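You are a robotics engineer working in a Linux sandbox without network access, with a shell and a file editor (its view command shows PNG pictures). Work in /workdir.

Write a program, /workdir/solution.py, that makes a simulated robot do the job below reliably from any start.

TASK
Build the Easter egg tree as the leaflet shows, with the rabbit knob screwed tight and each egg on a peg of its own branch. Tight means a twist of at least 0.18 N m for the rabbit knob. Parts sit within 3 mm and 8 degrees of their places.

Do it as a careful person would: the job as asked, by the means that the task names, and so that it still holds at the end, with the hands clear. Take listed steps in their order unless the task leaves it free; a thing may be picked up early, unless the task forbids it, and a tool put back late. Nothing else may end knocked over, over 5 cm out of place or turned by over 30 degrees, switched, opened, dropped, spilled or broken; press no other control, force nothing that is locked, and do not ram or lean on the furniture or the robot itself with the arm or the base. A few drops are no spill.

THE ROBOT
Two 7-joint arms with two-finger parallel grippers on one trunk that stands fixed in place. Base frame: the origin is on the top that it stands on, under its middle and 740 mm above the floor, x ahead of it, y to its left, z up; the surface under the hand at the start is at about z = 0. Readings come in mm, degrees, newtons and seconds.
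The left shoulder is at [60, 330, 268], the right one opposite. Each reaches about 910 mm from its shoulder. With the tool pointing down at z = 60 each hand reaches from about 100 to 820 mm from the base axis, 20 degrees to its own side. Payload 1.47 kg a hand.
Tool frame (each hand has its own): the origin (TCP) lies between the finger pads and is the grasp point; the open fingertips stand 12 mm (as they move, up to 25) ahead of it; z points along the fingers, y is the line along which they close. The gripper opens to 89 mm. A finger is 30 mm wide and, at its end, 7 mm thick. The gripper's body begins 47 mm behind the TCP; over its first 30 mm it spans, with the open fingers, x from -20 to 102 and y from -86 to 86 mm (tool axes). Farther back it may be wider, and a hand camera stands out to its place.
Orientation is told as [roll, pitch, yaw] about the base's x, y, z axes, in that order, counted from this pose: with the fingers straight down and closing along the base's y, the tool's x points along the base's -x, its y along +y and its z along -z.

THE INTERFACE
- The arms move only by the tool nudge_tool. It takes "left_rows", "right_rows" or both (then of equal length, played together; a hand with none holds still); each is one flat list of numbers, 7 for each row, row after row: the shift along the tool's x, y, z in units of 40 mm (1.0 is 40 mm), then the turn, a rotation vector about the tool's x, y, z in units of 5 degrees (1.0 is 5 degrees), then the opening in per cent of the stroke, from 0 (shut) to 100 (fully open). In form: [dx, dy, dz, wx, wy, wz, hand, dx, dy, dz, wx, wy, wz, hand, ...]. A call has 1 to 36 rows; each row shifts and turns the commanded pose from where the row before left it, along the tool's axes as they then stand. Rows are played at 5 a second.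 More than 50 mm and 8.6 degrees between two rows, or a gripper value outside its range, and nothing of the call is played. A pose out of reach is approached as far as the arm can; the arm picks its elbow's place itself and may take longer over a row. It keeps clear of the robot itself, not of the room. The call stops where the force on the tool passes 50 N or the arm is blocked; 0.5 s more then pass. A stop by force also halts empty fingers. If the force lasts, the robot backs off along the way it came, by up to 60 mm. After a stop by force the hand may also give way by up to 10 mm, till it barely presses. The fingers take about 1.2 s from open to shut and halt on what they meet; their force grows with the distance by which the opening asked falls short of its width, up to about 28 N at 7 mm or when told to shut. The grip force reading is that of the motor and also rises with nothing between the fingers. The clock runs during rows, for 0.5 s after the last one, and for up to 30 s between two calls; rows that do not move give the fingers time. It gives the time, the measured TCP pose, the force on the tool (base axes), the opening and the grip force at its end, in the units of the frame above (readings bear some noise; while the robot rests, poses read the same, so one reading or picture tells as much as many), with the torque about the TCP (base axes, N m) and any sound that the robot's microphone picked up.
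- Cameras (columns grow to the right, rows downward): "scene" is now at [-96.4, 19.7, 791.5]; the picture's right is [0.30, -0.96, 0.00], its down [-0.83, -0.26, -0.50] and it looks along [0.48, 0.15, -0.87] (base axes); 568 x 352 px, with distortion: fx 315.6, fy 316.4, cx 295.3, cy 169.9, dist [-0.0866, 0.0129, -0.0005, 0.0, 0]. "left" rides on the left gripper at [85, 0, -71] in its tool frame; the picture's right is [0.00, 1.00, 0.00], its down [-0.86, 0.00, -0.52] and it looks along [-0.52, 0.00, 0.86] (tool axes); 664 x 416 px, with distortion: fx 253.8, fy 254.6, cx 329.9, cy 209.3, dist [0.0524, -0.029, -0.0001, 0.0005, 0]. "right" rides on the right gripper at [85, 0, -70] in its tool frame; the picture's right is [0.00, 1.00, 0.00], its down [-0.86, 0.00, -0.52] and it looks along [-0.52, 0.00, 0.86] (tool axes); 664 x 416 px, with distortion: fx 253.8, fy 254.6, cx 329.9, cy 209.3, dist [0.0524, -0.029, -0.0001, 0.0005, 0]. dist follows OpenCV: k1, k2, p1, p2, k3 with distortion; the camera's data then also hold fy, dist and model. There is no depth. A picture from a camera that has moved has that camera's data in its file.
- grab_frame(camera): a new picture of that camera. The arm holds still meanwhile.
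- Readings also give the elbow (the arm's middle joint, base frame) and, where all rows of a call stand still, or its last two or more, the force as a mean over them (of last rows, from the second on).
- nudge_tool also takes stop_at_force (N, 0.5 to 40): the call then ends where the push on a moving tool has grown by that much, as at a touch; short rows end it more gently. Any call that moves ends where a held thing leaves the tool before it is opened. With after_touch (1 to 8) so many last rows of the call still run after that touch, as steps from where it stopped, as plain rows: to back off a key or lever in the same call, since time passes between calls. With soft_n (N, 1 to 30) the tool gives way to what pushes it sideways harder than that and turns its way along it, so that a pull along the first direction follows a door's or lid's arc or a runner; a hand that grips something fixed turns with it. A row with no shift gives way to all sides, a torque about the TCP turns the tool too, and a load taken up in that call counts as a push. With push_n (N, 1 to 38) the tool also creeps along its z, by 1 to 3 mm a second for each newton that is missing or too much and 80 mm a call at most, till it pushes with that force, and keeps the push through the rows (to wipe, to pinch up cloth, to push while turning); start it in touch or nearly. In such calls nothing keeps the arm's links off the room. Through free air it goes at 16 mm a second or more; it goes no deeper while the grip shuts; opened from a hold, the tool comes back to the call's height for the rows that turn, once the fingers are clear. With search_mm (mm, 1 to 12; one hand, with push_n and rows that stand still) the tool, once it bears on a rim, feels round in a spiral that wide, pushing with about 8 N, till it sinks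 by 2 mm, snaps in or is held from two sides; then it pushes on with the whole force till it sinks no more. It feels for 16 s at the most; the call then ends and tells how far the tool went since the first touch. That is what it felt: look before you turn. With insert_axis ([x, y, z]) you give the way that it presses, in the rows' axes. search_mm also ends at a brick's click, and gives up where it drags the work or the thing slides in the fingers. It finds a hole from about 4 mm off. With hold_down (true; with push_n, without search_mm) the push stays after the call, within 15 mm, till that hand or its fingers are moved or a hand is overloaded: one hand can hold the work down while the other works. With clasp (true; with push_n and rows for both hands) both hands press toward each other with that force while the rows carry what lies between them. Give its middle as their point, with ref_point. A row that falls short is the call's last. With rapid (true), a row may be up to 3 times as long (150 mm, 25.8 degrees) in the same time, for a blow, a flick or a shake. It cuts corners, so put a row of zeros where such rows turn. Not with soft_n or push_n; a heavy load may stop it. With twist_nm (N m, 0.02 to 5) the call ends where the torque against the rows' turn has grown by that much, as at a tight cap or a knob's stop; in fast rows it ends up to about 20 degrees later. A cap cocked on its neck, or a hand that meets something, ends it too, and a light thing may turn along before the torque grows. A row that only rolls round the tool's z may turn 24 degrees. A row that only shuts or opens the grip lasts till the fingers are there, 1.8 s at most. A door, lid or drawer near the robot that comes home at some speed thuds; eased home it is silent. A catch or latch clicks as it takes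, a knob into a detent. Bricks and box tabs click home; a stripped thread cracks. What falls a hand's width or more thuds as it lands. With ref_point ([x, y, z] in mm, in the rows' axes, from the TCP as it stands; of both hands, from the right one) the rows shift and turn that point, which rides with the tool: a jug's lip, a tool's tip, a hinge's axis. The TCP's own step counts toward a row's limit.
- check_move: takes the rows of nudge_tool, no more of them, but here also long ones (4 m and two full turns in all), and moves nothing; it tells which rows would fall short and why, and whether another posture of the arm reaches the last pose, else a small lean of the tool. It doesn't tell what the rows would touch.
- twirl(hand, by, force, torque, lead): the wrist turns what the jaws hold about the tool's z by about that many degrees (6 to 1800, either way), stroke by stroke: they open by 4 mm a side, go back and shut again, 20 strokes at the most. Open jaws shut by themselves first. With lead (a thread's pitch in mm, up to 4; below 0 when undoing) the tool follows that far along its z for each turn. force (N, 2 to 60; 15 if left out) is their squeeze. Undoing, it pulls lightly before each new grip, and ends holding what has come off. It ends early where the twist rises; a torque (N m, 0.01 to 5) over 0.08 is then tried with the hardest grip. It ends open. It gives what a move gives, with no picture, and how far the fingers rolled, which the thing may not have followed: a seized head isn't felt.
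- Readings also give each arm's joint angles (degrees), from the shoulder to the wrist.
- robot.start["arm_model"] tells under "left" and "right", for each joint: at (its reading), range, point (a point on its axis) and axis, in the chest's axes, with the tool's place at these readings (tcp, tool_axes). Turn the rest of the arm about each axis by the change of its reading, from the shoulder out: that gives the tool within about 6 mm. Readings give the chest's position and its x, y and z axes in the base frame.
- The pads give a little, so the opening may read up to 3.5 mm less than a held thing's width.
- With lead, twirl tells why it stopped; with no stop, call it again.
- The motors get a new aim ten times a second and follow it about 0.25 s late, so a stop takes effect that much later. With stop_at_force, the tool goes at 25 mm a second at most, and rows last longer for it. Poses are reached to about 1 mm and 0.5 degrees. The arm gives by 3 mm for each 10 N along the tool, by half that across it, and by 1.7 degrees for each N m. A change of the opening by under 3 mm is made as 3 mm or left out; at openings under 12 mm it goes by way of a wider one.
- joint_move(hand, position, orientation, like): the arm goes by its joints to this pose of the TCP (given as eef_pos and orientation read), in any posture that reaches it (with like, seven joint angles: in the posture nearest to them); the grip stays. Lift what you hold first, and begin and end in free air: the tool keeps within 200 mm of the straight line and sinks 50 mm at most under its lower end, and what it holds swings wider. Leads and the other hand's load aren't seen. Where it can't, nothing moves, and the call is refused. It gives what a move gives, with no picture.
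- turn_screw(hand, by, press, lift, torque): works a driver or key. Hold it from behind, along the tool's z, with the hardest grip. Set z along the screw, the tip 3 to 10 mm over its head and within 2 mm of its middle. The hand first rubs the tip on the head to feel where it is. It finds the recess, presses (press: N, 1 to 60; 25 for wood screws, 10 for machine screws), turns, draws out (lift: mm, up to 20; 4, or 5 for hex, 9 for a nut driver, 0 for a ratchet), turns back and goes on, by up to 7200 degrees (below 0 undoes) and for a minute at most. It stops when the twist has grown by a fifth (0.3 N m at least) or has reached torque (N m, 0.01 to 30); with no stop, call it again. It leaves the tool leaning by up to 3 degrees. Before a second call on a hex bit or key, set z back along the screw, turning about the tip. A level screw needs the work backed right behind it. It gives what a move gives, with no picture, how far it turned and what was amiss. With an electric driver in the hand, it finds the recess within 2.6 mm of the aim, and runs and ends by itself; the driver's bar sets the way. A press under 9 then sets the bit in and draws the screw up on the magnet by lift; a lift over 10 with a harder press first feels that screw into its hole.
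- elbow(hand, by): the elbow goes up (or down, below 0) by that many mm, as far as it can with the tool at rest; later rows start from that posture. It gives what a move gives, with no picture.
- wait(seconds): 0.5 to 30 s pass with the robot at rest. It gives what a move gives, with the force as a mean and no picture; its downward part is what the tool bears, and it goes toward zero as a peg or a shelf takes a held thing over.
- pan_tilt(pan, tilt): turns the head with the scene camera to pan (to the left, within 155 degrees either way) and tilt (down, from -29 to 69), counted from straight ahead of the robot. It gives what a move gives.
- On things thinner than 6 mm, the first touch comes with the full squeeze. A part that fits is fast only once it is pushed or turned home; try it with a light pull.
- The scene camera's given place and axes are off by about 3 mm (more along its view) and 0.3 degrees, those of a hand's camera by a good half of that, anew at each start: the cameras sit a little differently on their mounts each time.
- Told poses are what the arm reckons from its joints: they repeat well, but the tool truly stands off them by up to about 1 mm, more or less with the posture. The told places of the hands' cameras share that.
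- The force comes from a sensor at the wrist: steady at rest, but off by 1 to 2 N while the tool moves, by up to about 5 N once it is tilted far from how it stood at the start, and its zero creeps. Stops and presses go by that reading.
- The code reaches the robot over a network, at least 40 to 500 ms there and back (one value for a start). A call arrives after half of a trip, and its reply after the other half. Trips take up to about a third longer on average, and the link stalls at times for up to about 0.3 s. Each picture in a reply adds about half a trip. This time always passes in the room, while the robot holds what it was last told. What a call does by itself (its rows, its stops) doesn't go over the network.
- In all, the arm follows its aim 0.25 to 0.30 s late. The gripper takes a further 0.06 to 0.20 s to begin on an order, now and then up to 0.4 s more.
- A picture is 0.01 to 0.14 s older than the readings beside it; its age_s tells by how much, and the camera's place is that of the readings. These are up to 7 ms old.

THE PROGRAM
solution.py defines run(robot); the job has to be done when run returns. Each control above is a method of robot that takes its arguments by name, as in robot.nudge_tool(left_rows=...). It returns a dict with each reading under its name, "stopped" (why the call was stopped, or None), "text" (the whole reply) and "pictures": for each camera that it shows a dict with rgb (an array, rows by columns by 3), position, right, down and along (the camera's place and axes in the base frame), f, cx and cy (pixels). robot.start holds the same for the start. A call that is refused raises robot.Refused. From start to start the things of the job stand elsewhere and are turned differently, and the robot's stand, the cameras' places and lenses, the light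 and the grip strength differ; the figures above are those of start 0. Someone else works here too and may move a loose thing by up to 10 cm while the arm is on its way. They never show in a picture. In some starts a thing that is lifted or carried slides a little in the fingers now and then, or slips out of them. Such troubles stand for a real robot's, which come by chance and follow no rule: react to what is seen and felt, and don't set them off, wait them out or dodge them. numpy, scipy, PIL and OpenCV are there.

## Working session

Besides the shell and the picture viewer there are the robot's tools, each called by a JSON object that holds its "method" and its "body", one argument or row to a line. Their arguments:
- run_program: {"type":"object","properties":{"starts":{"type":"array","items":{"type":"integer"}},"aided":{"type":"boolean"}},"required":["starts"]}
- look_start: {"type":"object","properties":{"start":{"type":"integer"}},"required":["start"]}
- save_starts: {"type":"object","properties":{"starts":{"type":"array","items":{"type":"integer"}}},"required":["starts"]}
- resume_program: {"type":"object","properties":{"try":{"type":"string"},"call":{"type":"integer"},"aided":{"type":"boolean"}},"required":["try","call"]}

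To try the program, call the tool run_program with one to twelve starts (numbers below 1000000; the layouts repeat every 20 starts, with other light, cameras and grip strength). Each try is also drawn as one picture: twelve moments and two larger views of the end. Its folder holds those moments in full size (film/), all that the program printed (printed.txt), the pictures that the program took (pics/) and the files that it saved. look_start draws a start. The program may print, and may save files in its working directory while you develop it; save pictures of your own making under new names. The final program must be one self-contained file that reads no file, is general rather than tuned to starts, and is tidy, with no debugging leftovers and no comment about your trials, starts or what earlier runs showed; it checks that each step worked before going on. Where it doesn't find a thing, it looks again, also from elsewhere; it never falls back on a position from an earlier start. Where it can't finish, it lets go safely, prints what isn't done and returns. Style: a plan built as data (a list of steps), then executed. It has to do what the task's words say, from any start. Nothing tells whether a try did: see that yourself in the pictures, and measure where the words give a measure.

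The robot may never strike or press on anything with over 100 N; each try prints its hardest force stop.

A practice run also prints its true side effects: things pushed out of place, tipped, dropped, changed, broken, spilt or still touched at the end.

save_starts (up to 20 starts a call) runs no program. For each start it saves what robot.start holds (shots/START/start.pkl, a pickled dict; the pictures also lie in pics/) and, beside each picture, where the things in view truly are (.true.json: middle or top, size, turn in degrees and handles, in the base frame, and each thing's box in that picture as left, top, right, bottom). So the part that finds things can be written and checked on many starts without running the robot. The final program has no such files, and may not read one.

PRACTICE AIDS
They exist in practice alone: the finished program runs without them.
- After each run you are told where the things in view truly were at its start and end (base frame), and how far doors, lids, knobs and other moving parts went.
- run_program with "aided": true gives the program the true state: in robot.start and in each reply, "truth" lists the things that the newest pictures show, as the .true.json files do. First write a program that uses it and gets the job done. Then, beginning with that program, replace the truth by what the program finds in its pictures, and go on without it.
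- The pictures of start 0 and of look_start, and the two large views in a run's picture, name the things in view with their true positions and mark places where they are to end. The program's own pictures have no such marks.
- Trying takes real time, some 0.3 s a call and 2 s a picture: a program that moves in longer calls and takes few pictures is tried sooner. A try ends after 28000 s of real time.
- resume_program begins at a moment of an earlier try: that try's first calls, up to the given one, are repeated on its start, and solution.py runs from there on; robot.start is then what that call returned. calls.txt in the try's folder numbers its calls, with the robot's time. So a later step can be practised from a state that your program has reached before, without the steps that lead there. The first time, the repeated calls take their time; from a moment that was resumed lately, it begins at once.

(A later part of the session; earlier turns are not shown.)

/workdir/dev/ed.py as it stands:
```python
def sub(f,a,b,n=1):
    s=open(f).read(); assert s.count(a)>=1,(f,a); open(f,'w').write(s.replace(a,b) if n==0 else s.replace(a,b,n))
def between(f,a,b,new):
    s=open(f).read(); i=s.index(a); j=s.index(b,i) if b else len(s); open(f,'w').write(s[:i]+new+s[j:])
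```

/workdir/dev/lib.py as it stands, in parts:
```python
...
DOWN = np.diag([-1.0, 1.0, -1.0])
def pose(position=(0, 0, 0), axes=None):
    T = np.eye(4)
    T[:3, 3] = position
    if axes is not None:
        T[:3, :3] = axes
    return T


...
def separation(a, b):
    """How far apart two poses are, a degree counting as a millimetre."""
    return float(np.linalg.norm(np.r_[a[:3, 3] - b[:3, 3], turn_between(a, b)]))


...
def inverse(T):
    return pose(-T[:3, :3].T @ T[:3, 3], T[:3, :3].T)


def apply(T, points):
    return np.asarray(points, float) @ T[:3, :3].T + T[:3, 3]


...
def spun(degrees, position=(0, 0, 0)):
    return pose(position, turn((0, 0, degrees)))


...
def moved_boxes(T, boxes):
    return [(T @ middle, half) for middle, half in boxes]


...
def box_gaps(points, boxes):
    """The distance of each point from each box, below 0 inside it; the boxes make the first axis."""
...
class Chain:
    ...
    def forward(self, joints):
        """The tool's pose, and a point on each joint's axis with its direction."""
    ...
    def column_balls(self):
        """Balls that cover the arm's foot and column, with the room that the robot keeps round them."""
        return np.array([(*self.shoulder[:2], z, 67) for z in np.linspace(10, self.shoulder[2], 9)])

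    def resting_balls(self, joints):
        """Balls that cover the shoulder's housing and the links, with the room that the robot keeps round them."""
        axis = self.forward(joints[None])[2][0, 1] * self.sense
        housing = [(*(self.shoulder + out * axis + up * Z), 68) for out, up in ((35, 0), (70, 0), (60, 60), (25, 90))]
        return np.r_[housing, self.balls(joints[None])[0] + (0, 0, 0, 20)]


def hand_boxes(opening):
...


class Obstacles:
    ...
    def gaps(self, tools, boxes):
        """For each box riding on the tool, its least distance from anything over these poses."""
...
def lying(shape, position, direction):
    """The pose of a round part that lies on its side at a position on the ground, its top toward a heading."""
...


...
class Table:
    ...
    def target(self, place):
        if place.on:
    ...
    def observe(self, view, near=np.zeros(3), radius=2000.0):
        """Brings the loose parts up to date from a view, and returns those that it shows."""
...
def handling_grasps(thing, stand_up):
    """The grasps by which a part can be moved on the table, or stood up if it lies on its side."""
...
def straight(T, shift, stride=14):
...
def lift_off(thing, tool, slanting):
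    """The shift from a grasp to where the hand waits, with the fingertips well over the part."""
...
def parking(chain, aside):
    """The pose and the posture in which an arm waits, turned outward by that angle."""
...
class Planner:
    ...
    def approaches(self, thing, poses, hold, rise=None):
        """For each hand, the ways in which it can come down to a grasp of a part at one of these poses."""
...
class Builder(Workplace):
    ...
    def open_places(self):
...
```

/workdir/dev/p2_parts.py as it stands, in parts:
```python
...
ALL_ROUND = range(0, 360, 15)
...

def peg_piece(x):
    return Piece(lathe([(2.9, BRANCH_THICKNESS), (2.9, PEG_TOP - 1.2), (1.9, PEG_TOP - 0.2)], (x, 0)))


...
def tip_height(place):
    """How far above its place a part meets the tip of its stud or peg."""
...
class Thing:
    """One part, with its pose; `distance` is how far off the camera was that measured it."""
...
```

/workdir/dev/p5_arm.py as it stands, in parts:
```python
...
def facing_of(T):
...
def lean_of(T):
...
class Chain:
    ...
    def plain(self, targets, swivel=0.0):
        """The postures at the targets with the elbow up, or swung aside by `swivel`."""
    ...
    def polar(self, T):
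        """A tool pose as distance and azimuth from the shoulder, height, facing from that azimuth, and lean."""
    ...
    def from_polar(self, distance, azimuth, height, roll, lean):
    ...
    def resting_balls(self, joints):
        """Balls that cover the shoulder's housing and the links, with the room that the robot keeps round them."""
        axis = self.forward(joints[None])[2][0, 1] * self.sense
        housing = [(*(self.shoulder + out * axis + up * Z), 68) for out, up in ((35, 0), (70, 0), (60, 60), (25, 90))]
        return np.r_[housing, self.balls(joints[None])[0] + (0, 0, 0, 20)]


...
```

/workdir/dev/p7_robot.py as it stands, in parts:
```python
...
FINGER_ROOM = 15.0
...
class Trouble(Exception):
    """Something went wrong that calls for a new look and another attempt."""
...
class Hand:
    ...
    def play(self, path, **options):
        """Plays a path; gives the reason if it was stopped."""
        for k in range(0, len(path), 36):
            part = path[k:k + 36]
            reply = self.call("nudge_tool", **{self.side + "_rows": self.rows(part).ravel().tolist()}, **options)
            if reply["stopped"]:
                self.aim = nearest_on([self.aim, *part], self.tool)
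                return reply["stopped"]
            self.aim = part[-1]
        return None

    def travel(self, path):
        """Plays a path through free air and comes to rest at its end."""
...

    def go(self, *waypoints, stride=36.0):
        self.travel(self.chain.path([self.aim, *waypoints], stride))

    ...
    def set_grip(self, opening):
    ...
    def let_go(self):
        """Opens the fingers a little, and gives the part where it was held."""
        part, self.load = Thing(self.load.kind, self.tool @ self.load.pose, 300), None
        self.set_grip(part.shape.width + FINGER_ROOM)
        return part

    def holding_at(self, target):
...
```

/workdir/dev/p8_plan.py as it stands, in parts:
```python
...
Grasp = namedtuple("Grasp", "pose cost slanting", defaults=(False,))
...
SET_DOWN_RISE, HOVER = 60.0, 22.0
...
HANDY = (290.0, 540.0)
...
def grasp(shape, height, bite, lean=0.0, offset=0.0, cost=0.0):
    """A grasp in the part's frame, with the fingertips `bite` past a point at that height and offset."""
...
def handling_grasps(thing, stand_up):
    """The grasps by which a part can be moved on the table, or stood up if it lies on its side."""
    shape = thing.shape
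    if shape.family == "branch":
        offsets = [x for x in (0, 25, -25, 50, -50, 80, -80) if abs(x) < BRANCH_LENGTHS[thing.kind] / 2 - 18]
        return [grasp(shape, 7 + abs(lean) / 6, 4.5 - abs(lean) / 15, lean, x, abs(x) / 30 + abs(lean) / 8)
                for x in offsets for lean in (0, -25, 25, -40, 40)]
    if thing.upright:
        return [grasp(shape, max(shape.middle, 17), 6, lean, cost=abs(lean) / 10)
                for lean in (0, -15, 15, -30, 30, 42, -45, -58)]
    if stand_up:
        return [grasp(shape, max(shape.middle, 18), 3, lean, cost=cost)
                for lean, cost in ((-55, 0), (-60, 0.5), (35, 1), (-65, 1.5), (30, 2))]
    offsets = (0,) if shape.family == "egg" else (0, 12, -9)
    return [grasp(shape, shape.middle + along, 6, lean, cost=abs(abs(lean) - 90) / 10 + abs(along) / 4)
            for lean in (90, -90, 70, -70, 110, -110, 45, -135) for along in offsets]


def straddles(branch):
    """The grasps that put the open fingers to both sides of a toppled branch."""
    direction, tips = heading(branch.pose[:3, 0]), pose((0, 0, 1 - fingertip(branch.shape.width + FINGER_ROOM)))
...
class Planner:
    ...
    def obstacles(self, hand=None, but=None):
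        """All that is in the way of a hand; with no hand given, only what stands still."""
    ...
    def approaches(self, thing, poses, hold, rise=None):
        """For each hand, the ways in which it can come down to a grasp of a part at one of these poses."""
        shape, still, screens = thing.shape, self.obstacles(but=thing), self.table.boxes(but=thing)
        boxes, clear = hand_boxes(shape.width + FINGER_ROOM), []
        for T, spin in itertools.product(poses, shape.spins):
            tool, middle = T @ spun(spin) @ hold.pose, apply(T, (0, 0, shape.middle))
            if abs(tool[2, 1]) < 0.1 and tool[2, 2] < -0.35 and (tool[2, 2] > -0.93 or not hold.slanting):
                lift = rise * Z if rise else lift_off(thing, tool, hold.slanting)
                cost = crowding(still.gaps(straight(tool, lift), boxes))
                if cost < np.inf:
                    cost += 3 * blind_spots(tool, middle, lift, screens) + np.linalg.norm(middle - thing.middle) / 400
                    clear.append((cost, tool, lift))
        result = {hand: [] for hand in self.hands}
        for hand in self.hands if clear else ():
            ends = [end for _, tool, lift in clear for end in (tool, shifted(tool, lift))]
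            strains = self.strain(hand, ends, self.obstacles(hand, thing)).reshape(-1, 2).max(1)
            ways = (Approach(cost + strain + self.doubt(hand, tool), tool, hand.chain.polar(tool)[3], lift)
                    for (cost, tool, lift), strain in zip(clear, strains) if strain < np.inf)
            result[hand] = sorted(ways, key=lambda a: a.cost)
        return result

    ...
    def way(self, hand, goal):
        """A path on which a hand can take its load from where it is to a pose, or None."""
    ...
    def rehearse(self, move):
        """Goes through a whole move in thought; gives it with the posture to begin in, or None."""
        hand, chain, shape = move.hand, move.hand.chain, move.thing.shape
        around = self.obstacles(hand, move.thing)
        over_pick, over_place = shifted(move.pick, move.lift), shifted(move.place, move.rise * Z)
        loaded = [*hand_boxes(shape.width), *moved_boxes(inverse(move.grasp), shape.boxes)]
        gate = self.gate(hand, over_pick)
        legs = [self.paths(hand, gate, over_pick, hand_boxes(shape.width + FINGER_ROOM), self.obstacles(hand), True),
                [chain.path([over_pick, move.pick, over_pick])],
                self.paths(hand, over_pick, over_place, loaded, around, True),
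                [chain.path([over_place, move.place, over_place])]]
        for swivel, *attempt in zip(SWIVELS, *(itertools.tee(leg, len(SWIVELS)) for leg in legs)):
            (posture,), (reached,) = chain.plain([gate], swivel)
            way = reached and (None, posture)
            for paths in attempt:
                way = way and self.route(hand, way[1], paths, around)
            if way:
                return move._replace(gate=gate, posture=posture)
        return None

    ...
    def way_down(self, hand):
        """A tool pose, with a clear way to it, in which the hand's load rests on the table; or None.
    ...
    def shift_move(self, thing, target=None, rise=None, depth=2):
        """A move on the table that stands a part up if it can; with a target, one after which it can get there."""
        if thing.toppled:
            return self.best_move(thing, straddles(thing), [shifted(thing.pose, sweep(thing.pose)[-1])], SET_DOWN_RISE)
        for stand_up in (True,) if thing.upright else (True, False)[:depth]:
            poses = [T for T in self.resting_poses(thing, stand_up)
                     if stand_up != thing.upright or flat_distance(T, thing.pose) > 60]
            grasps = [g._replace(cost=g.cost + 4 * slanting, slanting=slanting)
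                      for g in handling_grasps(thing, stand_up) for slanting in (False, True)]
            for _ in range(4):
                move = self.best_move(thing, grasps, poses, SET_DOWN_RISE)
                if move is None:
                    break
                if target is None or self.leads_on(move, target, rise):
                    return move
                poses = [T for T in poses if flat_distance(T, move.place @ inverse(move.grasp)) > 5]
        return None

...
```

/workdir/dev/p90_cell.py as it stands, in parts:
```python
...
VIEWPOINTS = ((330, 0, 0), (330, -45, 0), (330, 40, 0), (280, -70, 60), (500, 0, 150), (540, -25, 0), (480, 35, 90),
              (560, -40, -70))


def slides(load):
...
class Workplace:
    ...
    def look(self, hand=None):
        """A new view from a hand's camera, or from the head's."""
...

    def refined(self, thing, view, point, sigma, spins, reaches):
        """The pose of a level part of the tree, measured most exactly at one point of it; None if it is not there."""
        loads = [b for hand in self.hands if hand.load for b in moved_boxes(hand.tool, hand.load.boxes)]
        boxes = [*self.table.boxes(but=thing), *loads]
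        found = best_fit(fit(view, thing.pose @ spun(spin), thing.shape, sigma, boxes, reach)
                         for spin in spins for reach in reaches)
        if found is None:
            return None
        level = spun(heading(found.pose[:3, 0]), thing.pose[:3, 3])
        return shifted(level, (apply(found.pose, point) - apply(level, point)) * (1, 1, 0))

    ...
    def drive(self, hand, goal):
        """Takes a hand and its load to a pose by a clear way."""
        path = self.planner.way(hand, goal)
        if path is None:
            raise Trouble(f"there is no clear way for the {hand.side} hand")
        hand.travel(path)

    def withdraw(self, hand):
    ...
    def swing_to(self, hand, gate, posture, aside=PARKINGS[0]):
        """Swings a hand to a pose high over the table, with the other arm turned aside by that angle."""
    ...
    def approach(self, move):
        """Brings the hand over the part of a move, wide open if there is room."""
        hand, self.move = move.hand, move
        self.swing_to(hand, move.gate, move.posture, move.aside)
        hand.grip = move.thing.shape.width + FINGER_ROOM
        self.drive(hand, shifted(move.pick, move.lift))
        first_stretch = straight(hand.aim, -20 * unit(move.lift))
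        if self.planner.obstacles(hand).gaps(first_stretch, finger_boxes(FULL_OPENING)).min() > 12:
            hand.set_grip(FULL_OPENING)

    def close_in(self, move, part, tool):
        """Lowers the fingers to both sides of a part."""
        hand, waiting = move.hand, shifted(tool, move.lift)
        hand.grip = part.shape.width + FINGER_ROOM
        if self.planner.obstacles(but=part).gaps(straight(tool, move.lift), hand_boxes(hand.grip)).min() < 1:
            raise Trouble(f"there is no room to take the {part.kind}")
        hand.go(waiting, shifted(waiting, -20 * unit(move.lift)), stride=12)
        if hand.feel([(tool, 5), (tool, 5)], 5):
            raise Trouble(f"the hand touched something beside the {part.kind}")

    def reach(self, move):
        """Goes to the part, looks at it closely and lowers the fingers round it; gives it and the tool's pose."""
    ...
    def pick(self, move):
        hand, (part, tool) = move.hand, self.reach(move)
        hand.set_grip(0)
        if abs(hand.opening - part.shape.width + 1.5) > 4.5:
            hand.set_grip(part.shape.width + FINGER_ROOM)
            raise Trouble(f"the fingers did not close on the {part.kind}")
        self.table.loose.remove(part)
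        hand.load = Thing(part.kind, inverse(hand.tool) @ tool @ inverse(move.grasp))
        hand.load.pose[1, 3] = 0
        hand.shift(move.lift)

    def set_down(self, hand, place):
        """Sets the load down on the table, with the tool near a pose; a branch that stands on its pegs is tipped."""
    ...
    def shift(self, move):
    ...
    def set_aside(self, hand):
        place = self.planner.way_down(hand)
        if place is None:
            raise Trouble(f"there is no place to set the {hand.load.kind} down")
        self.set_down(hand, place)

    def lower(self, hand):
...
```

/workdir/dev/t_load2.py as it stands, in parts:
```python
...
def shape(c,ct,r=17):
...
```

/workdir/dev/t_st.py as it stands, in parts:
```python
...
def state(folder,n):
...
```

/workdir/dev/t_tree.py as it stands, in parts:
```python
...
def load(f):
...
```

```bash
cd /workdir/dev; for r in 027_start49 027_start51 031_start69 031_start71 033_start76; do echo == $r; grep "^  #.*would meet" ../runs/$r/log.txt | cut -c1-330; grep -B12 "^  #.*would meet" ../runs/$r/log.txt | grep PICK | cut -c1-200; grep Setback ../runs/$r/log.txt | cut -c1-150; done; echo; grep -h "^  #.*is stretched" ../runs/03*/log.txt | cut -c1-330 | head -20; L=$(grep -n "no clear way" ../runs/038_start98/log.txt | head -1 | cut -d: -f1); sed -n "$((L-18)),$((L+8))p" ../runs/038_start98/log.txt | grep -v "lag\|^\*" | cut -c1-260
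```

```text
== 027_start49
  #386 t=1021 nudge l n=12 {'stop_at_force': 5} p=[170.4, -330.6, 71.2] o=[0.2, -29.8, -164.8] F=[0.4, 0.0, 0.2] M=[0.01, 0.03, -0.01] w=52.8 q=[68, 52, 6, 70, 28, 63, 73] left hand out of reach, approached as far as the arm can: row 4 (row 4: the arm would meet the robot's body; short by 4.0 mm and 0.0 degrees)
  #402 t=1056 nudge r n=5  p=[166.3, -334.4, 38.4] o=[0.0, -30.0, 164.9] F=[1.2, 0.3, 0.0] M=[-0.06, 0.14, 0.05] w=37.2 q=[-4, -23, -6, 175, 1, 57, 6] right hand out of reach, approached as far as the arm can: row 1 (row 1: the arm would meet the robot's body; short by 13.0 mm and 0.0 degrees)
  #403 t=1057 nudge r n=3  p=[166.6, -334.6, 39.4] o=[0.0, -30.0, 164.9] F=[1.0, 0.5, -0.1] M=[-0.08, 0.13, 0.06] w=37.2 q=[-4, -23, -6, 175, 1, 57, 6] right hand out of reach, approached as far as the arm can: row 1 (row 1: the arm would meet the robot's body; short by 14.0 mm and 0.0 degrees)
Setback in step 'put on bead': the fingers did not close on the bead
Setback in step 'put on purple egg': the fingers did not close on the purple egg
Setback in step 'put on purple egg': the right hand did not arrive: out of reach
== 027_start51
  #10 t=32 nudge r n=9  p=[228.2, 157.9, 289.6] o=[0.1, 0.0, -46.8] F=[-0.4, -0.1, 0.0] M=[0.01, -0.05, 0.0] w=29.1 q=[65, 7, 7, 98, -1, 75, -62] right hand out of reach, approached as far as the arm can: row 6 (row 6: the arm would meet the other arm; short by 20.0 mm and 0.0 degrees)
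  #245 t=778 nudge r n=15  p=[221.5, 212.5, 261.5] o=[-0.1, 0.3, -71.1] F=[-0.2, 0.0, 0.1] M=[0.0, -0.04, 0.01] w=52.8 q=[54, 19, 23, 89, -7, 74, -31] right hand out of reach, approached as far as the arm can: row 8 (row 8: the arm would meet the other arm; short by 11.0 mm and 0.0 degrees)
 PICK #7 t=19 foot [228. 158.  12.] right c=0.5 off=0 lean=-0 roll=62>43 J3=0 aside=60 to [265. 137. 196.]
 PICK #244 t=774 pink egg [ 187. -190.   22.] left c=2.4 off=3 lean=10 roll=61>-5 J3=-0 aside=60 to [302.  23.  90.]
Setback in step 'site foot': the right hand did not arrive: out of reach
Setback in step 'put on yellow egg': the yellow egg is not where it was seen
== 031_start69
  #368 t=966 nudge l n=5  p=[167.7, -331.2, 37.0] o=[0.1, -29.8, -165.2] F=[0.7, 0.6, -0.5] M=[-0.12, 0.13, 0.02] w=37.2 q=[65, 55, 12, 70, 24, 59, 73] left hand out of reach, approached as far as the arm can: row 1 (row 1: the arm would meet the robot's body; short by 15.0 mm and 0.0 degrees)
  #369 t=967 nudge l n=3  p=[167.8, -331.3, 37.3] o=[0.1, -29.8, -165.2] F=[0.7, 0.5, -0.4] M=[-0.1, 0.12, 0.02] w=37.2 q=[65, 55, 12, 70, 24, 59, 73] left hand out of reach, approached as far as the arm can: row 1 (row 1: the arm would meet the robot's body; short by 15.0 mm and 0.0 degrees)
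Setback in step 'put on long branch': the long branch slipped out of the left hand
Setback in step 'put on blue egg': the blue egg is not where it was seen
Setback in step 'put on purple egg': the left hand did not arrive: out of reach
== 031_start71
  #12 t=30 nudge r n=4  p=[227.4, 157.8, 261.9] o=[-0.1, 0.1, -46.7] F=[0.4, 0.0, 0.2] M=[0.0, 0.06, 0.0] w=28.9 q=[65, 8, 6, 102, -1, 70, -62] right hand out of reach, approached as far as the arm can: row 3 (row 3: the arm would meet the other arm; short by 10.0 mm and 0.0 degrees)
  #14 t=32 nudge r n=10  p=[227.5, 158.6, 273.4] o=[0.2, 0.2, -46.7] F=[0.0, 0.1, -0.2] M=[-0.01, 0.02, -0.02] w=28.9 q=[65, 8, 6, 100, -1, 72, -62] right hand out of reach, approached as far as the arm can: row 3 (row 3: the arm would meet the other arm; short by 9.0 mm and 0.0 degrees)
  #260 t=732 nudge r n=15  p=[220.1, 216.3, 259.5] o=[-0.3, 0.2, -70.9] F=[0.2, 0.3, -0.3] M=[-0.05, 0.04, 0.02] w=53.2 q=[54, 20, 24, 88, -8, 74, -30] right hand out of reach, approached as far as the arm can: row 8 (row 8: the arm would meet the other arm; short by 13.0 mm and 0.0 degrees)
 PICK #6 t=15 foot [230. 157.  12.] right c=0.5 off=0 lean=-0 roll=62>43 J3=-0 aside=60 to [266. 136. 196.]
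 PICK #259 t=729 pink egg [ 190. -191.   22.] left c=2.4 off=3 lean=10 roll=61>-6 J3=-0 aside=60 to [303.  27.  90.]
Setback in step 'site foot': the right hand did not arrive: out of reach
== 033_start76
  #281 t=922 nudge l n=5  p=[265.4, -263.3, 298.6] o=[0.1, -10.4, 57.0] F=[-0.2, 0.3, 0.0] M=[-0.02, -0.02, -0.01] w=52.8 q=[72, 49, 7, 33, -13, 106, -49] left hand out of reach, approached as far as the arm can: row 2 (row 2: the arm would meet the other arm; short by 5.0 mm and 0.0 degrees)
  #283 t=924 nudge l n=5  p=[265.1, -266.4, 299.4] o=[0.1, -10.3, 57.0] F=[-0.5, 0.1, 0.1] M=[0.0, -0.06, -0.01] w=52.5 q=[73, 55, 5, 21, -12, 111, -50] left hand out of reach, approached as far as the arm can: row 1 (row 1: the arm would meet the other arm; short by 16.0 mm and 0.0 degrees)
  #286 t=928 nudge l n=5  p=[266.1, -265.6, 301.1] o=[0.1, -10.3, 57.0] F=[-0.5, 0.1, 0.0] M=[0.0, -0.07, -0.02] w=52.8 q=[73, 54, 4, 23, -12, 110, -50] left hand out of reach, approached as far as the arm can: row 1 (row 1: the arm would meet the other arm; short by 15.0 mm and 0.0 degrees)
  #287 t=930 nudge l n=7  p=[265.8, -265.7, 301.0] o=[0.0, -10.3, 57.0] F=[-0.4, 0.2, 0.0] M=[-0.01, -0.06, -0.02] w=52.5 q=[73, 54, 4, 23, -12, 110, -50] left hand out of reach, approached as far as the arm can: row 1 (row 1: the arm would meet the other arm; short by 21.0 mm and 0.0 degrees)
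Setback in step 'screw on rabbit knob': the rabbit knob is not where it was seen

  #276 t=916 nudge l n=14  p=[294.7, -261.1, 288.8] o=[0.2, -10.4, 57.2] F=[-0.1, 0.0, 0.1] M=[0.02, 0.0, 0.02] w=52.5 q=[70, 58, 11, 18, -18, 111, -52] left hand out of reach, approached as far as the arm can: row 10 (row 10: the arm is stretched; short by 5.0 mm and 0.0 degrees)
  #277 t=917 nudge l n=7  p=[292.2, -262.0, 289.5] o=[0.2, -10.5, 57.2] F=[-0.2, 0.1, 0.1] M=[0.0, -0.01, 0.01] w=52.5 q=[70, 56, 11, 22, -18, 110, -51] left hand out of reach, approached as far as the arm can: row 1 (row 1: the arm is stretched; short by 19.0 mm and 0.0 degrees)
  #278 t=918 nudge l n=7  p=[292.1, -262.1, 289.7] o=[0.2, -10.5, 57.2] F=[-0.1, 0.2, 0.1] M=[-0.01, 0.0, 0.01] w=52.5 q=[70, 56, 11, 21, -18, 110, -51] left hand out of reach, approached as far as the arm can: row 1 (row 1: the arm is stretched; short by 21.0 mm and 0.0 degrees)
  #279 t=919 nudge l n=5  p=[289.9, -262.8, 289.7] o=[0.2, -10.5, 57.2] F=[-0.2, 0.2, 0.2] M=[0.0, -0.01, 0.0] w=52.5 q=[70, 55, 11, 24, -17, 109, -51] left hand out of reach, approached as far as the arm can: row 1 (row 1: the arm is stretched; short by 14.0 mm and 0.0 degrees)
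  #280 t=920 nudge l n=7  p=[290.6, -263.0, 289.4] o=[0.1, -10.4, 57.0] F=[0.2, 0.2, 0.1] M=[-0.01, 0.03, 0.0] w=52.5 q=[70, 53, 6, 27, -13, 107, -52] left hand out of reach, approached as far as the arm can: row 1 (row 1: the arm is stretched; short by 21.0 mm and 0.0 degrees)
  #282 t=923 nudge l n=5  p=[265.2, -266.6, 299.6] o=[0.0, -10.3, 57.0] F=[-0.3, -0.2, 0.0] M=[0.05, -0.04, -0.01] w=52.5 q=[74, 55, 5, 21, -12, 111, -50] left hand out of reach, approached as far as the arm can: row 1 (row 1: the arm is stretched; short by 12.0 mm and 0.0 degrees)
  #284 t=926 nudge l n=5  p=[265.1, -266.4, 299.4] o=[0.1, -10.3, 57.0] F=[-0.5, 0.1, 0.0] M=[0.01, -0.07, 0.0] w=52.5 q=[73, 55, 5, 21, -12, 111, -50] left hand out of reach, approached as far as the arm can: row 1 (row 1: the arm is stretched; short by 16.0 mm and 0.0 degrees)
  #285 t=927 nudge l n=5  p=[264.9, -266.3, 300.1] o=[0.1, -10.3, 57.0] F=[-0.4, 0.0, 0.2] M=[0.01, -0.04, -0.01] w=52.5 q=[73, 54, 5, 22, -12, 110, -50] left hand out of reach, approached as far as the arm can: row 3 (row 3: the arm is stretched; short by 14.0 mm and 0.0 degrees)
  #288 t=931 nudge l n=5  p=[268.2, -264.4, 301.1] o=[0.1, -10.4, 57.0] F=[-0.3, 0.1, 0.2] M=[0.01, -0.03, 0.0] w=52.5 q=[74, 52, 2, 26, -10, 109, -51] left hand out of reach, approached as far as the arm can: row 1 (row 1: the arm is stretched; short by 13.0 mm and 0.0 degrees)
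  #289 t=932 nudge l n=7  p=[272.4, -263.5, 302.2] o=[0.0, -10.3, 57.0] F=[-0.5, 0.2, -0.1] M=[-0.02, -0.06, 0.0] w=52.5 q=[73, 53, 2, 24, -10, 110, -51] left hand out of reach, approached as far as the arm can: row 1 (row 1: the arm is stretched; short by 16.0 mm and 0.0 degrees)
  #156 t=395 nudge r n=14  p=[301.2, 324.5, 207.3] o=[-0.2, 0.1, -105.6] F=[0.5, -0.4, 0.1] M=[0.07, 0.08, 0.0] w=42.9 q=[66, 62, 13, 26, -11, 92, -2] right hand out of reach, approached as far as the arm can: row 8 (row 8: the arm is stretched; short by 19.0 mm and 0.0 degrees)
  #157 t=396 nudge r n=9  p=[304.2, 323.9, 208.2] o=[-0.2, 0.2, -105.6] F=[0.3, -0.6, 0.2] M=[0.08, 0.06, 0.0] w=42.9 q=[67, 63, 12, 24, -10, 93, -3] right hand out of reach, approached as far as the arm can: row 1 (row 1: the arm is stretched; short by 13.0 mm and 0.0 degrees)
  #158 t=397 nudge r n=9  p=[304.3, 323.7, 208.1] o=[-0.2, 0.1, -105.6] F=[0.4, -0.4, 0.2] M=[0.07, 0.07, 0.0] w=42.9 q=[67, 63, 12, 24, -10, 93, -3] right hand out of reach, approached as far as the arm can: row 1 (row 1: the arm is stretched; short by 16.0 mm and 0.0 degrees)
  #159 t=398 nudge r n=9  p=[304.3, 323.7, 208.1] o=[-0.2, 0.1, -105.6] F=[0.4, -0.5, 0.2] M=[0.07, 0.07, 0.0] w=42.9 q=[67, 63, 12, 24, -10, 93, -3] right hand out of reach, approached as far as the arm can: row 1 (row 1: the arm is stretched; short by 16.0 mm and 0.0 degrees)
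  #160 t=399 nudge r n=9  p=[302.2, 324.4, 209.0] o=[-0.2, 0.2, -105.6] F=[0.5, -0.6, 0.2] M=[0.09, 0.07, 0.0] w=42.9 q=[67, 63, 12, 24, -10, 94, -3] right hand out of reach, approached as far as the arm can: row 1 (row 1: the arm is stretched; short by 14.0 mm and 0.0 degrees)
  #161 t=401 nudge r n=9  p=[300.9, 293.2, 289.1] o=[-0.2, 0.3, -105.6] F=[0.5, -0.4, 0.1] M=[0.05, 0.08, 0.0] w=42.9 q=[68, 56, 6, 21, -5, 102, -5] right hand out of reach, approached as far as the arm can: row 6 (row 6: the arm is stretched; short by 11.0 mm and 0.0 degrees)
  #162 t=402 nudge r n=5  p=[321.9, 271.1, 315.7] o=[-0.2, 0.5, -105.6] F=[0.6, -0.5, 0.3] M=[0.08, 0.1, 0.0] w=42.9 q=[66, 56, 2, 18, -1, 106, -8] right hand out of reach, approached as far as the arm can: row 3 (row 3: the arm is stretched; short by 5.0 mm and 0.0 degrees)
  #53 t=142 nudge l n=6  p=[378.9, -222.4, 310.0] o=[-0.1, -4.6, 88.1] F=[0.1, 0.0, 0.0] M=[-0.01, 0.03, 0.0] w=43.3 q=[58, 54, 14, 21, -14, 109, -29] left hand out of reach, approached as far as the arm can: row 5 (row 5: the arm is stretched; short by 20.0 mm and 0.0 degrees)
  #311 t=872 nudge l n=16  p=[299.7, -366.2, 131.0] o=[0.2, 11.8, 45.2] F=[-0.2, -0.2, 0.1] M=[0.05, -0.04, 0.0] w=53.6 q=[65, 68, 11, 28, 1, 79, -66] left hand out of reach, approached as far as the arm can: row 5 (row 5: the arm is stretched; short by 11.0 mm and 0.0 degrees)
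  #312 t=873 nudge l n=15  p=[300.6, -366.2, 132.5] o=[0.1, 11.8, 45.2] F=[-0.2, -0.4, 0.4] M=[0.07, -0.05, 0.0] w=53.6 q=[65, 69, 11, 27, 1, 80, -66] left hand out of reach, approached as far as the arm can: row 1 (row 1: the arm is stretched; short by 21.0 mm and 0.0 degrees)
  #289 t=820 joint l n=0  p=[274.5, 702.2, 389.7] o=[0.2, -0.1, -120.1] F=[-0.2, -0.4, 0.2] M=[0.07, -0.04, 0.0] w=52.8 q=[-57, -8, -2, 99, 0, 89, 0] 
  #290 t=822 joint r n=0  p=[-244.2, -633.5, 389.7] o=[-0.2, 0.2, 44.9] F=[0.1, 0.6, -0.2] M=[-0.06, -0.02, 0.02] w=53.2 q=[-130, -8, -5, 100, -1, 89, 0] 
  #291 t=826 joint l n=0  p=[316.7, -144.2, 360.1] o=[-0.2, -0.1, 60.6] F=[-0.5, -0.4, -0.1] M=[0.06, -0.08, 0.01] w=52.8 q=[59, 13, 3, 79, -1, 88, -57] 
  #292 t=831 nudge l n=21  p=[217.4, -368.2, 110.0] o=[0.2, 12.4, 44.9] F=[-0.2, -0.2, -0.2] M=[0.03, -0.03, 0.0] w=52.8 q=[69, 54, 10, 58, 4, 62, -62] 
  #293 t=833 nudge l n=2  p=[217.5, -368.2, 109.9] o=[0.2, 12.4, 44.9] F=[-0.3, -0.2, -0.2] M=[0.04, -0.05, 0.0] w=88.7 q=[69, 54, 10, 58, 4, 62, -62] 
  #294 picture left
   seen blue egg 217.5 -370.7; yellow egg 278.1 -280.4; purple egg 261.5 -545.3; purple egg 178.8 -197.1
  #295 t=835 nudge l n=4  p=[217.6, -368.9, 89.2] o=[0.2, 12.4, 44.9] F=[-0.3, -0.4, 0.1] M=[0.06, -0.05, 0.0] w=52.8 q=[69, 56, 10, 59, 3, 60, -63] 
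  #296 t=838 nudge l n=12 {'stop_at_force': 5} p=[220.3, -368.3, 35.7] o=[0.0, 11.6, 44.8] F=[-0.2, -0.1, 0.1] M=[0.03, -0.05, 0.0] w=52.8 q=[69, 60, 9, 60, 2, 55, -63] 
  #297 t=840 nudge l n=2  p=[220.3, -368.2, 35.5] o=[0.0, 11.6, 44.8] F=[-0.4, -0.1, 0.4] M=[0.03, -0.07, 0.01] w=37.2 q=[69, 60, 9, 60, 2, 55, -63] 
  #298 t=841 nudge l n=5  p=[220.1, -368.5, 109.8] o=[0.0, 11.6, 44.8] F=[-0.2, -0.3, 0.2] M=[0.07, -0.04, 0.0] w=37.2 q=[69, 55, 10, 57, 2, 63, -62] 
Setback in step 'put on blue egg': there is no clear way for the left hand
 STATE 298 recover
  #299 picture left
   seen yellow egg 278.1 -280.4; purple egg 261.1 -545.2; purple egg 178.8 -197.1
Setback in step 'put on blue egg': there is no place to set the blue egg down
 STATE 299 recover
  #300 picture left
   seen yellow egg 278.1 -280.4; purple egg 261.1 -545.5; purple egg 178.8 -197.1
Setback in step 'put on blue egg': there is no place to set the blue egg down
```

```bash
cd /workdir/dev; cat > t_halt.py <<'E'
from t_st import *
b=state('038_start143',265)
H={h.side[0]:h for h in b.hands}
cases=[('r',[228.2,157.9,289.6],[0.1,0,-46.8],29,60),('r',[221.5,212.5,261.5],[-.1,.3,-71.1],53,60),('r',[227.4,157.8,261.9],[0,0,-46.7],29,60),('r',[227.5,158.6,273.4],[0,0,-46.7],29,60),
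('r',[220.1,216.3,259.5],[0,0,-70.9],53,60),('l',[265.4,-263.3,298.6],[.1,-10.4,57],53,60),('l',[265.4,-263.3,298.6],[.1,-10.4,57],53,100),('l',[265.4,-263.3,298.6],[.1,-10.4,57],53,135),('r',[228.2,142.6,289.6],[-.3,-10.1,-42.2],37,60),('r',[228.6,141.7,274.7],[-.3,-10.1,-42.2],37,60),
('l',[170.4,-330.6,71.2],[.2,-29.8,-164.8],53,135),('l',[167.7,-331.2,37],[.1,-29.8,-165.2],37,135),('r',[166.3,-334.4,38.4],[0,-30,164.9],37,60)]
for s,p,o,w,aside in cases:
    h=H[s];other=[x for x in b.hands if x is not h][0]
    T=pose(p,Rotation.from_euler('xyz',o,degrees=True).as_matrix()@DOWN)
    park,post=parking(other.chain,aside)
    B=np.r_[other.chain.resting_balls(post),other.chain.column_balls(),h.chain.column_balls()]
    boxes=moved_boxes(T,hand_boxes(w))
    g=box_gaps(B[:,:3],boxes)-B[:,3]
    i,j=np.unravel_index(g.argmin(),g.shape)
    print(s,p,o,aside,'gap %.1f box %d ball %d'%(g.min(),i,j),B[j],'cam',boxes[12][0][:3,3],'per ball',g.min(0)[:7], g.min(0)[13:22].min(), g.min(0)[22:].min())
print(H['l'].chain.points, H['l'].chain.forward(parking(H['l'].chain,60)[1][None])[1][0])
E
timeout 100 python3 t_halt.py; grep -B60 "^  #281" ../runs/033_start76/log.txt | grep "PICK\|joint" | cut -c1-200
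```

```text
r [228.2, 157.9, 289.6] [0.1, 0, -46.8] 60 gap 17.7 box 12 ball 2 [112.1 300.  328.   68. ] cam [164.4 225.6 371.6] per ball [ 70.2  45.7  17.7  38.4  36.7  81.7 102.3] 98.80975341796875 391.3416748046875
r [221.5, 212.5, 261.5] [-0.1, 0.3, -71.1] 60 gap -5.5 box 12 ball 2 [112.1 300.  328.   68. ] cam [191.7 300.1 344. ] per ball [35.7 11.9 -5.5 22.3 46.  54.2 65.4] 65.53135681152344 445.9002685546875
r [227.4, 157.8, 261.9] [0, 0, -46.7] 60 gap 5.6 box 12 ball 2 [112.1 300.  328.   68. ] cam [163.6 225.5 343.9] per ball [ 54.4  26.3   5.6  36.9  46.9 102.1 114. ] 84.14631652832031 388.94091796875
r [227.5, 158.6, 273.4] [0, 0, -46.7] 60 gap 9.0 box 12 ball 2 [112.1 300.  328.   68. ] cam [163.7 226.3 355.4] per ball [ 59.9  33.4   9.   35.9  41.5  93.  108.2] 89.62896728515625 390.40093994140625
r [220.1, 216.3, 259.5] [0, 0, -70.9] 60 gap -7.2 box 12 ball 2 [112.1 300.  328.   68. ] cam [189.7 304.2 341.5] per ball [32.3  9.1 -7.2 20.5 42.4 51.2 63.5] 61.92120361328125 449.12078857421875
l [265.4, -263.3, 298.6] [0.1, -10.4, 57] 60 gap 27.2 box 12 ball 2 [ 112.1 -300.   328.    68. ] cam [ 207.6 -352.5  362.5] per ball [64.5 44.9 27.2 43.6 50.8 51.  45.7] 87.52456665039062 504.26861572265625
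l [265.4, -263.3, 298.6] [0.1, -10.4, 57] 100 gap 7.6 box 12 ball 2 [ 119.2 -340.4  328.    68. ] cam [ 207.6 -352.5  362.5] per ball [57.2 31.7  7.6 35.4 36.6 28.7 36.6] 87.52456665039062 504.26861572265625
l [265.4, -263.3, 298.6] [0.1, -10.4, 57] 135 gap 11.7 box 10 ball 5 [  83.7 -306.3  500.    92. ] cam [ 207.6 -352.5  362.5] per ball [65.  50.1 22.1 39.7 26.8 11.7 30.4] 87.52456665039062 504.26861572265625
r [228.2, 142.6, 289.6] [-0.3, -10.1, -42.2] 60 gap 7.5 box 12 ball 2 [112.1 300.  328.   68. ] cam [150.  214.1 354. ] per ball [58.9 35.   7.5 34.2 42.3 83.2 86.8] 85.70919799804688 373.92523193359375
r [228.6, 141.7, 274.7] [-0.3, -10.1, -42.2] 60 gap 4.6 box 12 ball 2 [112.1 300.  328.   68. ] cam [150.4 213.2 339.1] per ball [50.1 26.3  4.6 36.7 50.2 87.2 94.9] 78.59736633300781 371.7170104980469
l [170.4, -330.6, 71.2] [0.2, -29.8, -164.8] 135 gap 16.6 box 0 ball 15 [  60.1 -330.    74.5   67. ] cam [ 287.5 -298.5   96.1] per ball [ 50.7  38.4  86.8 118.4 125.7 189.7 231.4] 16.611427307128906 523.1165161132812
l [167.7, -331.2, 37] [0.1, -29.8, -165.2] 135 gap 12.9 box 0 ball 13 [  60.1 -330.    10.    67. ] cam [ 285.1 -300.    61.9] per ball [ 71.9  61.8 104.4 137.2 150.1 218.8 261.2] 12.895957946777344 531.6717529296875
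r [166.3, -334.4, 38.4] [0, -30, 164.9] 60 gap 13.0 box 1 ball 22 [  60.1 -330.    10.    67. ] cam [ 283.6 -366.1   62.9] per ball [554.6 532.8 554.8 584.7 578.6 600.6 618.1] 547.19873046875 13.0360107421875
[[ 60.1 330.  268. ]
 [ 60.1 330.  268. ]
 [ -8.2 384.3 547.7]
 [ 38.2 365.  562.8]
 [354.9 220.3 517.3]
 [354.9 220.3 517.3]
 [423.4 187.4 420.3]] [[ 60.1 330.  268. ]
 [ 60.1 330.  268. ]
 [ 39.2 293.8 558. ]
 [ 65.1 338.8 565.5]
 [237.  636.5 636.8]
 [237.  636.5 636.8]
 [275.1 702.3 539.8]]
 PICK #275 t=911 blue egg [ 402. -396.   22.] right c=4.3 off=3 lean=10 roll=71>123 J3=-0 aside=60 to [ 286. -143.  138.]
```

```bash
cd /workdir/dev; mkdir -p old10; cp p[0-9]*.py old10/; cat > /tmp/e.py <<'E'
from ed import *
sub('p5_arm.py','''        housing = [(*(self.shoulder + out * axis + up * Z), 68) for out, up in ((35, 0), (70, 0), (60, 60), (25, 90))]
''','''        housing = [(*(self.shoulder + out * axis + up * Z), radius)
                   for out, up, radius in ((35, 0, 68), (70, 0, 72), (60, 60, 80), (25, 90, 76))]
''')
sub('p7_robot.py','''        """Plays a path; gives the reason if it was stopped."""''','''        """Plays a path as far as the arm can keep to it; gives the reason if it was stopped."""''')
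sub('p7_robot.py','''            self.aim = part[-1]
        return None
''','''            if "out of reach" in reply["text"]:
                self.aim = self.tool
                break
            self.aim = part[-1]
        return None
''')
sub('p7_robot.py','''    def go(self, *waypoints''','''    def retrace(self, path):
        """Goes back to the start of a path that the hand has stopped on."""
        reached = min(range(len(path)), key=lambda k: separation(path[k], self.tool))
        self.travel(path[max(reached - 1, 0)::-1])

    def go(self, *waypoints''')
sub('p7_robot.py','''        part, self.load = Thing(self.load.kind, self.tool @ self.load.pose, 300), None
        self.set_grip(part.shape.width + FINGER_ROOM)
        return part
''','''        held, self.load = self.load, None
        part = Thing(held.kind, self.tool @ held.pose, 300)
        self.set_grip(span(held.shape, inverse(held.pose)) + FINGER_ROOM)
        return part
''')
sub('p2_parts.py','''def peg_piece(x):''','''def span(shape, tool):
    """How wide a part is between the fingers, with the tool at that pose in the part's frame."""
    return shape.height if shape.spins is ALL_ROUND and abs(tool[2, 1]) > 0.7 else shape.width


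def peg_piece(x):''')
sub('p8_plan.py','''    offsets = (0,) if shape.family == "egg" else (0, 12, -9)
    return [grasp(shape, shape.middle + along, 6, lean, cost=abs(abs(lean) - 90) / 10 + abs(along) / 4)
            for lean in (90, -90, 70, -70, 110, -110, 45, -135) for along in offsets]
''','''    offsets = (0,) if shape.family == "egg" else (0, 12, -9)
    by_sides = [grasp(shape, shape.middle + along, 6, lean, cost=abs(abs(lean) - 90) / 10 + abs(along) / 4)
                for lean in (90, -90, 70, -70, 110, -110, 45, -135) for along in offsets]
    by_ends = [Grasp(grasp(shape, shape.height / 2, shape.width / 2 - clear, 90).pose @ spun(spin), clear / 2)
               for clear in (7, 11) for spin in (90, -90) if shape.family != "knob"]
    return by_sides + by_ends
''')
sub('p8_plan.py','''hand_boxes(shape.width + FINGER_ROOM), []''','''hand_boxes(span(shape, hold.pose) + FINGER_ROOM), []''')
sub('p8_plan.py','''        around = self.obstacles(hand, move.thing)
''','''        around, width = self.obstacles(hand, move.thing), span(shape, move.grasp)
''')
sub('p8_plan.py','''[*hand_boxes(shape.width), *moved''','''[*hand_boxes(width), *moved''')
sub('p8_plan.py','''over_pick, hand_boxes(shape.width + FINGER_ROOM)''','''over_pick, hand_boxes(width + FINGER_ROOM)''')
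sub('p90_cell.py','''        """Takes a hand and its load to a pose by a clear way."""
        path = self.planner.way(hand, goal)
        if path is None:
            raise Trouble(f"there is no clear way for the {hand.side} hand")
        hand.travel(path)
''','''        """Takes a hand and its load to a pose by a clear way; a load that does not get through is taken back."""
        start, path = hand.aim, self.planner.way(hand, goal)
        if path is None:
            raise Trouble(f"there is no clear way for the {hand.side} hand")
        try:
            hand.travel(path)
        except Trouble:
            if hand.load:
                hand.retrace([start, *path])
            raise
''')
sub('p90_cell.py','''        hand.grip = move.thing.shape.width + FINGER_ROOM
''','''        hand.grip = span(move.thing.shape, move.grasp) + FINGER_ROOM
''')
sub('p90_cell.py','''        hand.grip = part.shape.width + FINGER_ROOM
''','''        hand.grip = span(part.shape, move.grasp) + FINGER_ROOM
''')
sub('p90_cell.py','''        hand, (part, tool) = move.hand, self.reach(move)
        hand.set_grip(0)
        if abs(hand.opening - part.shape.width + 1.5) > 4.5:
            hand.set_grip(part.shape.width + FINGER_ROOM)
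''','''        hand, (part, tool) = move.hand, self.reach(move)
        self.move, width = move._replace(pick=tool), span(part.shape, move.grasp)
        hand.set_grip(0)
        if abs(hand.opening - width + 1.5) > 4.5:
            hand.set_grip(width + FINGER_ROOM)
''')
sub('p90_cell.py','''        hand.load.pose[1, 3] = 0
''','''        hand.load.pose[1, 3] -= apply(hand.load.pose, part.shape.height / 2 * Z)[1]
''')
sub('p90_cell.py','''        place = self.planner.way_down(hand)
        if place is None:
            raise Trouble(f"there is no place to set the {hand.load.kind} down")
        self.set_down(hand, place)
''','''        """Sets the load down on a free spot, or else back where it came from."""
        place = self.planner.way_down(hand)
        if place is not None:
            with contextlib.suppress(Trouble):
                self.set_down(hand, place)
        if hand.load:
            self.set_down(hand, self.move.pick)
''')
sub('p90_cell.py','''    def refined(self''','''    def look_closer(self, thing):
        """Looks at a part from above, with the hand that gets there the more easily."""
        hand = min(self.hands, key=lambda h: abs(h.chain.polar(thing.pose)[0] - np.mean(HANDY)))
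        gate = self.planner.gate(hand, hand.chain.from_polar(*hand.chain.polar(thing.pose)[:3], 0, 0))
        self.swing_to(hand, gate, hand.chain.plain([gate])[0][0])
        self.table.observe(self.look(hand))

    def refined(self''')
sub('p90_cell.py','''            if move is None:
                break
            self.shift(move)
''','''            vaguest = max(parts, key=lambda t: t.distance)
            if move:
                self.shift(move)
            elif vaguest.distance > AFAR:
                self.look_closer(vaguest)
            else:
                break
''')
sub('p90_cell.py','''        for _ in range(4):
            parts = [''','''        for _ in range(5):
            parts = [''')
sub('p90_cell.py','''              (560, -40, -70))
''','''              (560, -40, -70))
AFAR = 700.0
''')
E
PYTHONPATH=.:$PYTHONPATH python3 /tmp/e.py; sh build.sh; cat > /tmp/a.py <<'E'
from t_st import *
def desc(m): return m and f"{m.thing.kind} {m.hand.side[0]} c={m.cost:.1f} span={span(m.thing.shape,m.grasp)} picklean={lean_of(m.pick):.0f} facing={facing_of(m.pick):.0f} roll={m.hand.chain.polar(m.pick)[3]:.0f}>{m.hand.chain.polar(m.place)[3]:.0f} J3={m.posture[2]:.0f} aside={m.aside} pick {m.pick[:3,3]} to {m.place[:3,3]}"
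def nxt(b):
    place=b.open_places()[0];return place,b.table.target(place),tip_height(place)+HOVER
b=state('038_start96',417);place,T,rise=nxt(b);t0=time.time()
egg=[t for t in b.table.loose if t.kind==place.kind][0]
print(desc(b.planner.shift_move(egg,T,rise)),time.time()-t0)
for x in (516,522,527):
  for d in (-90,90,-60,-120,-45,-30,0,180):
    egg.pose=lying(egg.shape,(x-abs(math.cos(math.radians(d)))*8,-281,0),d);t0=time.time()
    print(x,d,desc(b.planner.shift_move(egg,T,rise)),round(time.time()-t0,1))
E
PYTHONPATH=.:$PYTHONPATH timeout 400 python3 /tmp/a.py
```

```text
yellow egg r c=5.8 span=50.0 picklean=-15 facing=-11 roll=-17>-22 J3=0 aside=60 pick [ 509.  -279.8   30.6] to [406.5 112.4  31. ] 2.5755975246429443
516 -90 yellow egg r c=5.7 span=50.0 picklean=-15 facing=0 roll=-6>3 J3=0 aside=60 pick [ 512.9 -284.    30.6] to [332.6  88.5  31. ] 3.1
516 90 yellow egg r c=5.7 span=50.0 picklean=-15 facing=-0 roll=-7>-3 J3=0 aside=60 pick [ 512.9 -278.    30.6] to [252.4  41.5  31. ] 2.4
516 -60 yellow egg r c=10.0 span=50.0 picklean=-45 facing=30 roll=25>26 J3=41 aside=60 pick [ 503.7 -289.3   30.3] to [208.  -30.8  34.5] 5.0
516 -120 yellow egg r c=6.3 span=38.0 picklean=35 facing=240 roll=-125>-69 J3=-0 aside=60 pick [ 506.  -291.5   36.2] to [388.3 119.5  34.1] 2.2
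516 -45 yellow egg r c=7.0 span=38.0 picklean=-20 facing=-45 roll=-52>-53 J3=-0 aside=60 pick [ 506.  -276.6   36. ] to [398.8 115.   36. ] 1.9
516 -30 yellow egg r c=3.3 span=38.0 picklean=-0 facing=150 roll=144>128 J3=0 aside=60 pick [ 509.1 -281.    37. ] to [405. 115.  37.] 1.6
516 0 None 0.6
516 180 None 0.6
522 -90 yellow egg r c=7.8 span=50.0 picklean=-15 facing=0 roll=-6>3 J3=0 aside=60 pick [ 518.9 -284.    30.6] to [332.6  88.5  31. ] 5.8
522 90 yellow egg r c=7.8 span=50.0 picklean=-15 facing=-0 roll=-6>-3 J3=0 aside=60 pick [ 518.9 -278.    30.6] to [252.4  41.5  31. ] 2.8
522 -60 yellow egg r c=13.5 span=50.0 picklean=-60 facing=30 roll=25>26 J3=-41 aside=60 pick [ 507.5 -290.5   27. ] to [208.  -30.8  34.5] 2.2
522 -120 None 0.2
522 -45 None 0.1
522 -30 yellow egg r c=6.7 span=38.0 picklean=-20 facing=-30 roll=-37>-22 J3=-0 aside=60 pick [ 509.7 -277.9   36. ] to [399.7 111.9  36. ] 1.9
522 0 None 0.5
522 180 None 0.5
527 -90 yellow egg r c=11.1 span=50.0 picklean=-15 facing=0 roll=-6>-3 J3=0 aside=60 pick [ 522.8 -284.    34.5] to [209.7 -32.9  34.5] 8.0
527 90 yellow egg r c=11.1 span=50.0 picklean=-15 facing=-0 roll=-6>-3 J3=0 aside=60 pick [ 522.8 -278.    34.5] to [252.4  41.5  35. ] 4.6
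527 -60 None 0.2
527 -120 None 0.2
527 -45 None 0.1
527 -30 None 0.2
527 0 None 0.6
527 180 None 0.6
```

```bash
cd /workdir/dev; cat > /tmp/a.py <<'E'
from t_st import *
def desc(m): return m and f"{m.thing.kind} {m.hand.side[0]} c={m.cost:.1f} span={span(m.thing.shape,m.grasp)} picklean={lean_of(m.pick):.0f} facing={facing_of(m.pick):.0f} roll={m.hand.chain.polar(m.pick)[3]:.0f}>{m.hand.chain.polar(m.place)[3]:.0f} J3={m.posture[2]:.0f} aside={m.aside} pick {m.pick[:3,3]} to {m.place[:3,3]}"
def nxt(b):
    place=b.open_places()[0];return place,b.table.target(place),tip_height(place)+HOVER
b=state('038_start96',417);place,T,rise=nxt(b);t0=time.time()
egg=[t for t in b.table.loose if t.kind==place.kind][0];P=b.planner
egg.pose=lying(egg.shape,(508,-281,0),0)
for g in handling_grasps(egg,False):
  for sl in (False,True):
    a=P.approaches(egg,[egg.pose],g._replace(slanting=sl))
    print(round(lean_of(g.pose)),sl,{h.side:[(round(x.cost,1),round(x.roll),round(lean_of(x.tool))) for x in v] for h,v in a.items()})
    for spin in ALL_ROUND:
        tool=egg.pose@spun(spin)@g.pose
        if abs(tool[2,1])<.1 and tool[2,2]<-.35 and span(egg.shape,g.pose)<40: print('    ',round(facing_of(tool)),round(lean_of(tool)),P.obstacles(but=egg).gaps(straight(tool,lift_off(egg,tool,sl)),hand_boxes(53)))
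E
PYTHONPATH=.:$PYTHONPATH timeout 400 python3 /tmp/a.py
```

```text
90 False {'left': [], 'right': [(np.float64(4.5), 174, 0)]}
     180 0 [16.  16.  24.  24.  30.  30.  30.  30.  30.  30.  30.  30.  20.3 30. ]
90 True {'left': [], 'right': []}
     180 0 [16.  16.  24.  24.  30.  30.  30.  30.  30.  30.  30.  30.  20.3 30. ]
-90 False {'left': [], 'right': []}
     0 0 [ 16.   16.   24.   24.   30.   30.   30.   30.   30.   30.   30.   30.  -10.5  13.2]
-90 True {'left': [], 'right': []}
     0 0 [ 16.   16.   24.   24.   30.   30.   30.   30.   30.   30.   30.   30.  -10.5  13.2]
70 False {'left': [], 'right': []}
     180 -20 [11.1 11.1 19.6 19.6 27.8 27.8 30.  30.  24.8 22.5 15.6 -5.1 30.  30. ]
70 True {'left': [], 'right': []}
     180 -20 [11.1 11.1 19.6 19.6 27.8 27.8 30.  30.  24.8 22.5 15.6 -5.1 30.  30. ]
-70 False {'left': [], 'right': []}
     0 20 [ 11.1  11.1  19.6  19.6  27.8  27.8  30.   30.   24.8  22.5  15.6  30.  -57.7 -33.8]
-70 True {'left': [], 'right': []}
     0 20 [ 11.1  11.1  19.6  19.6  27.8  27.8  30.   30.   24.8  22.5  15.6  30.  -57.7 -33.8]
110 False {'left': [], 'right': []}
     180 20 [ 11.1  11.1  19.6  19.6  30.   30.   30.   30.   30.   30.   28.8  30.  -12.8   4.2]
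110 True {'left': [], 'right': []}
     180 20 [ 11.1  11.1  19.6  19.6  30.   30.   30.   30.   30.   30.   28.8  30.  -12.8   4.2]
-110 False {'left': [], 'right': [(np.float64(0.3), -6, -20)]}
     0 -20 [11.1 11.1 19.6 19.6 30.  30.  30.  30.  30.  30.  28.8 28.2 30.  30. ]
-110 True {'left': [], 'right': []}
     0 -20 [11.1 11.1 19.6 19.6 30.  30.  30.  30.  30.  30.  28.8 28.2 30.  30. ]
45 False {'left': [], 'right': []}
     180 -45 [  6.5   6.5  12.8  12.8   4.    4.    2.3   2.3  -6.8 -18.9 -56.3 -54.8  30.   30. ]
45 True {'left': [], 'right': []}
     180 -45 [-11.4 -11.4  -9.1  -9.1 -17.8 -17.8 -19.5 -19.5 -28.7 -40.7 -68.8 -70.4  30.    8.2]
-135 False {'left': [], 'right': []}
     0 -45 [  6.5   6.5  14.3  14.3  30.   30.   30.   30.   27.   17.6  -9.4 -13.7  30.   30. ]
-135 True {'left': [], 'right': []}
     0 -45 [  6.5   6.5  14.3  14.3  15.6  30.  -11.   30.    4.4  -1.5  -9.4 -13.8  30.   30. ]
45 False {'left': [], 'right': []}
45 True {'left': [], 'right': []}
45 False {'left': [], 'right': []}
45 True {'left': [], 'right': []}
45 False {'left': [], 'right': []}
45 True {'left': [], 'right': []}
45 False {'left': [], 'right': []}
45 True {'left': [], 'right': []}
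```

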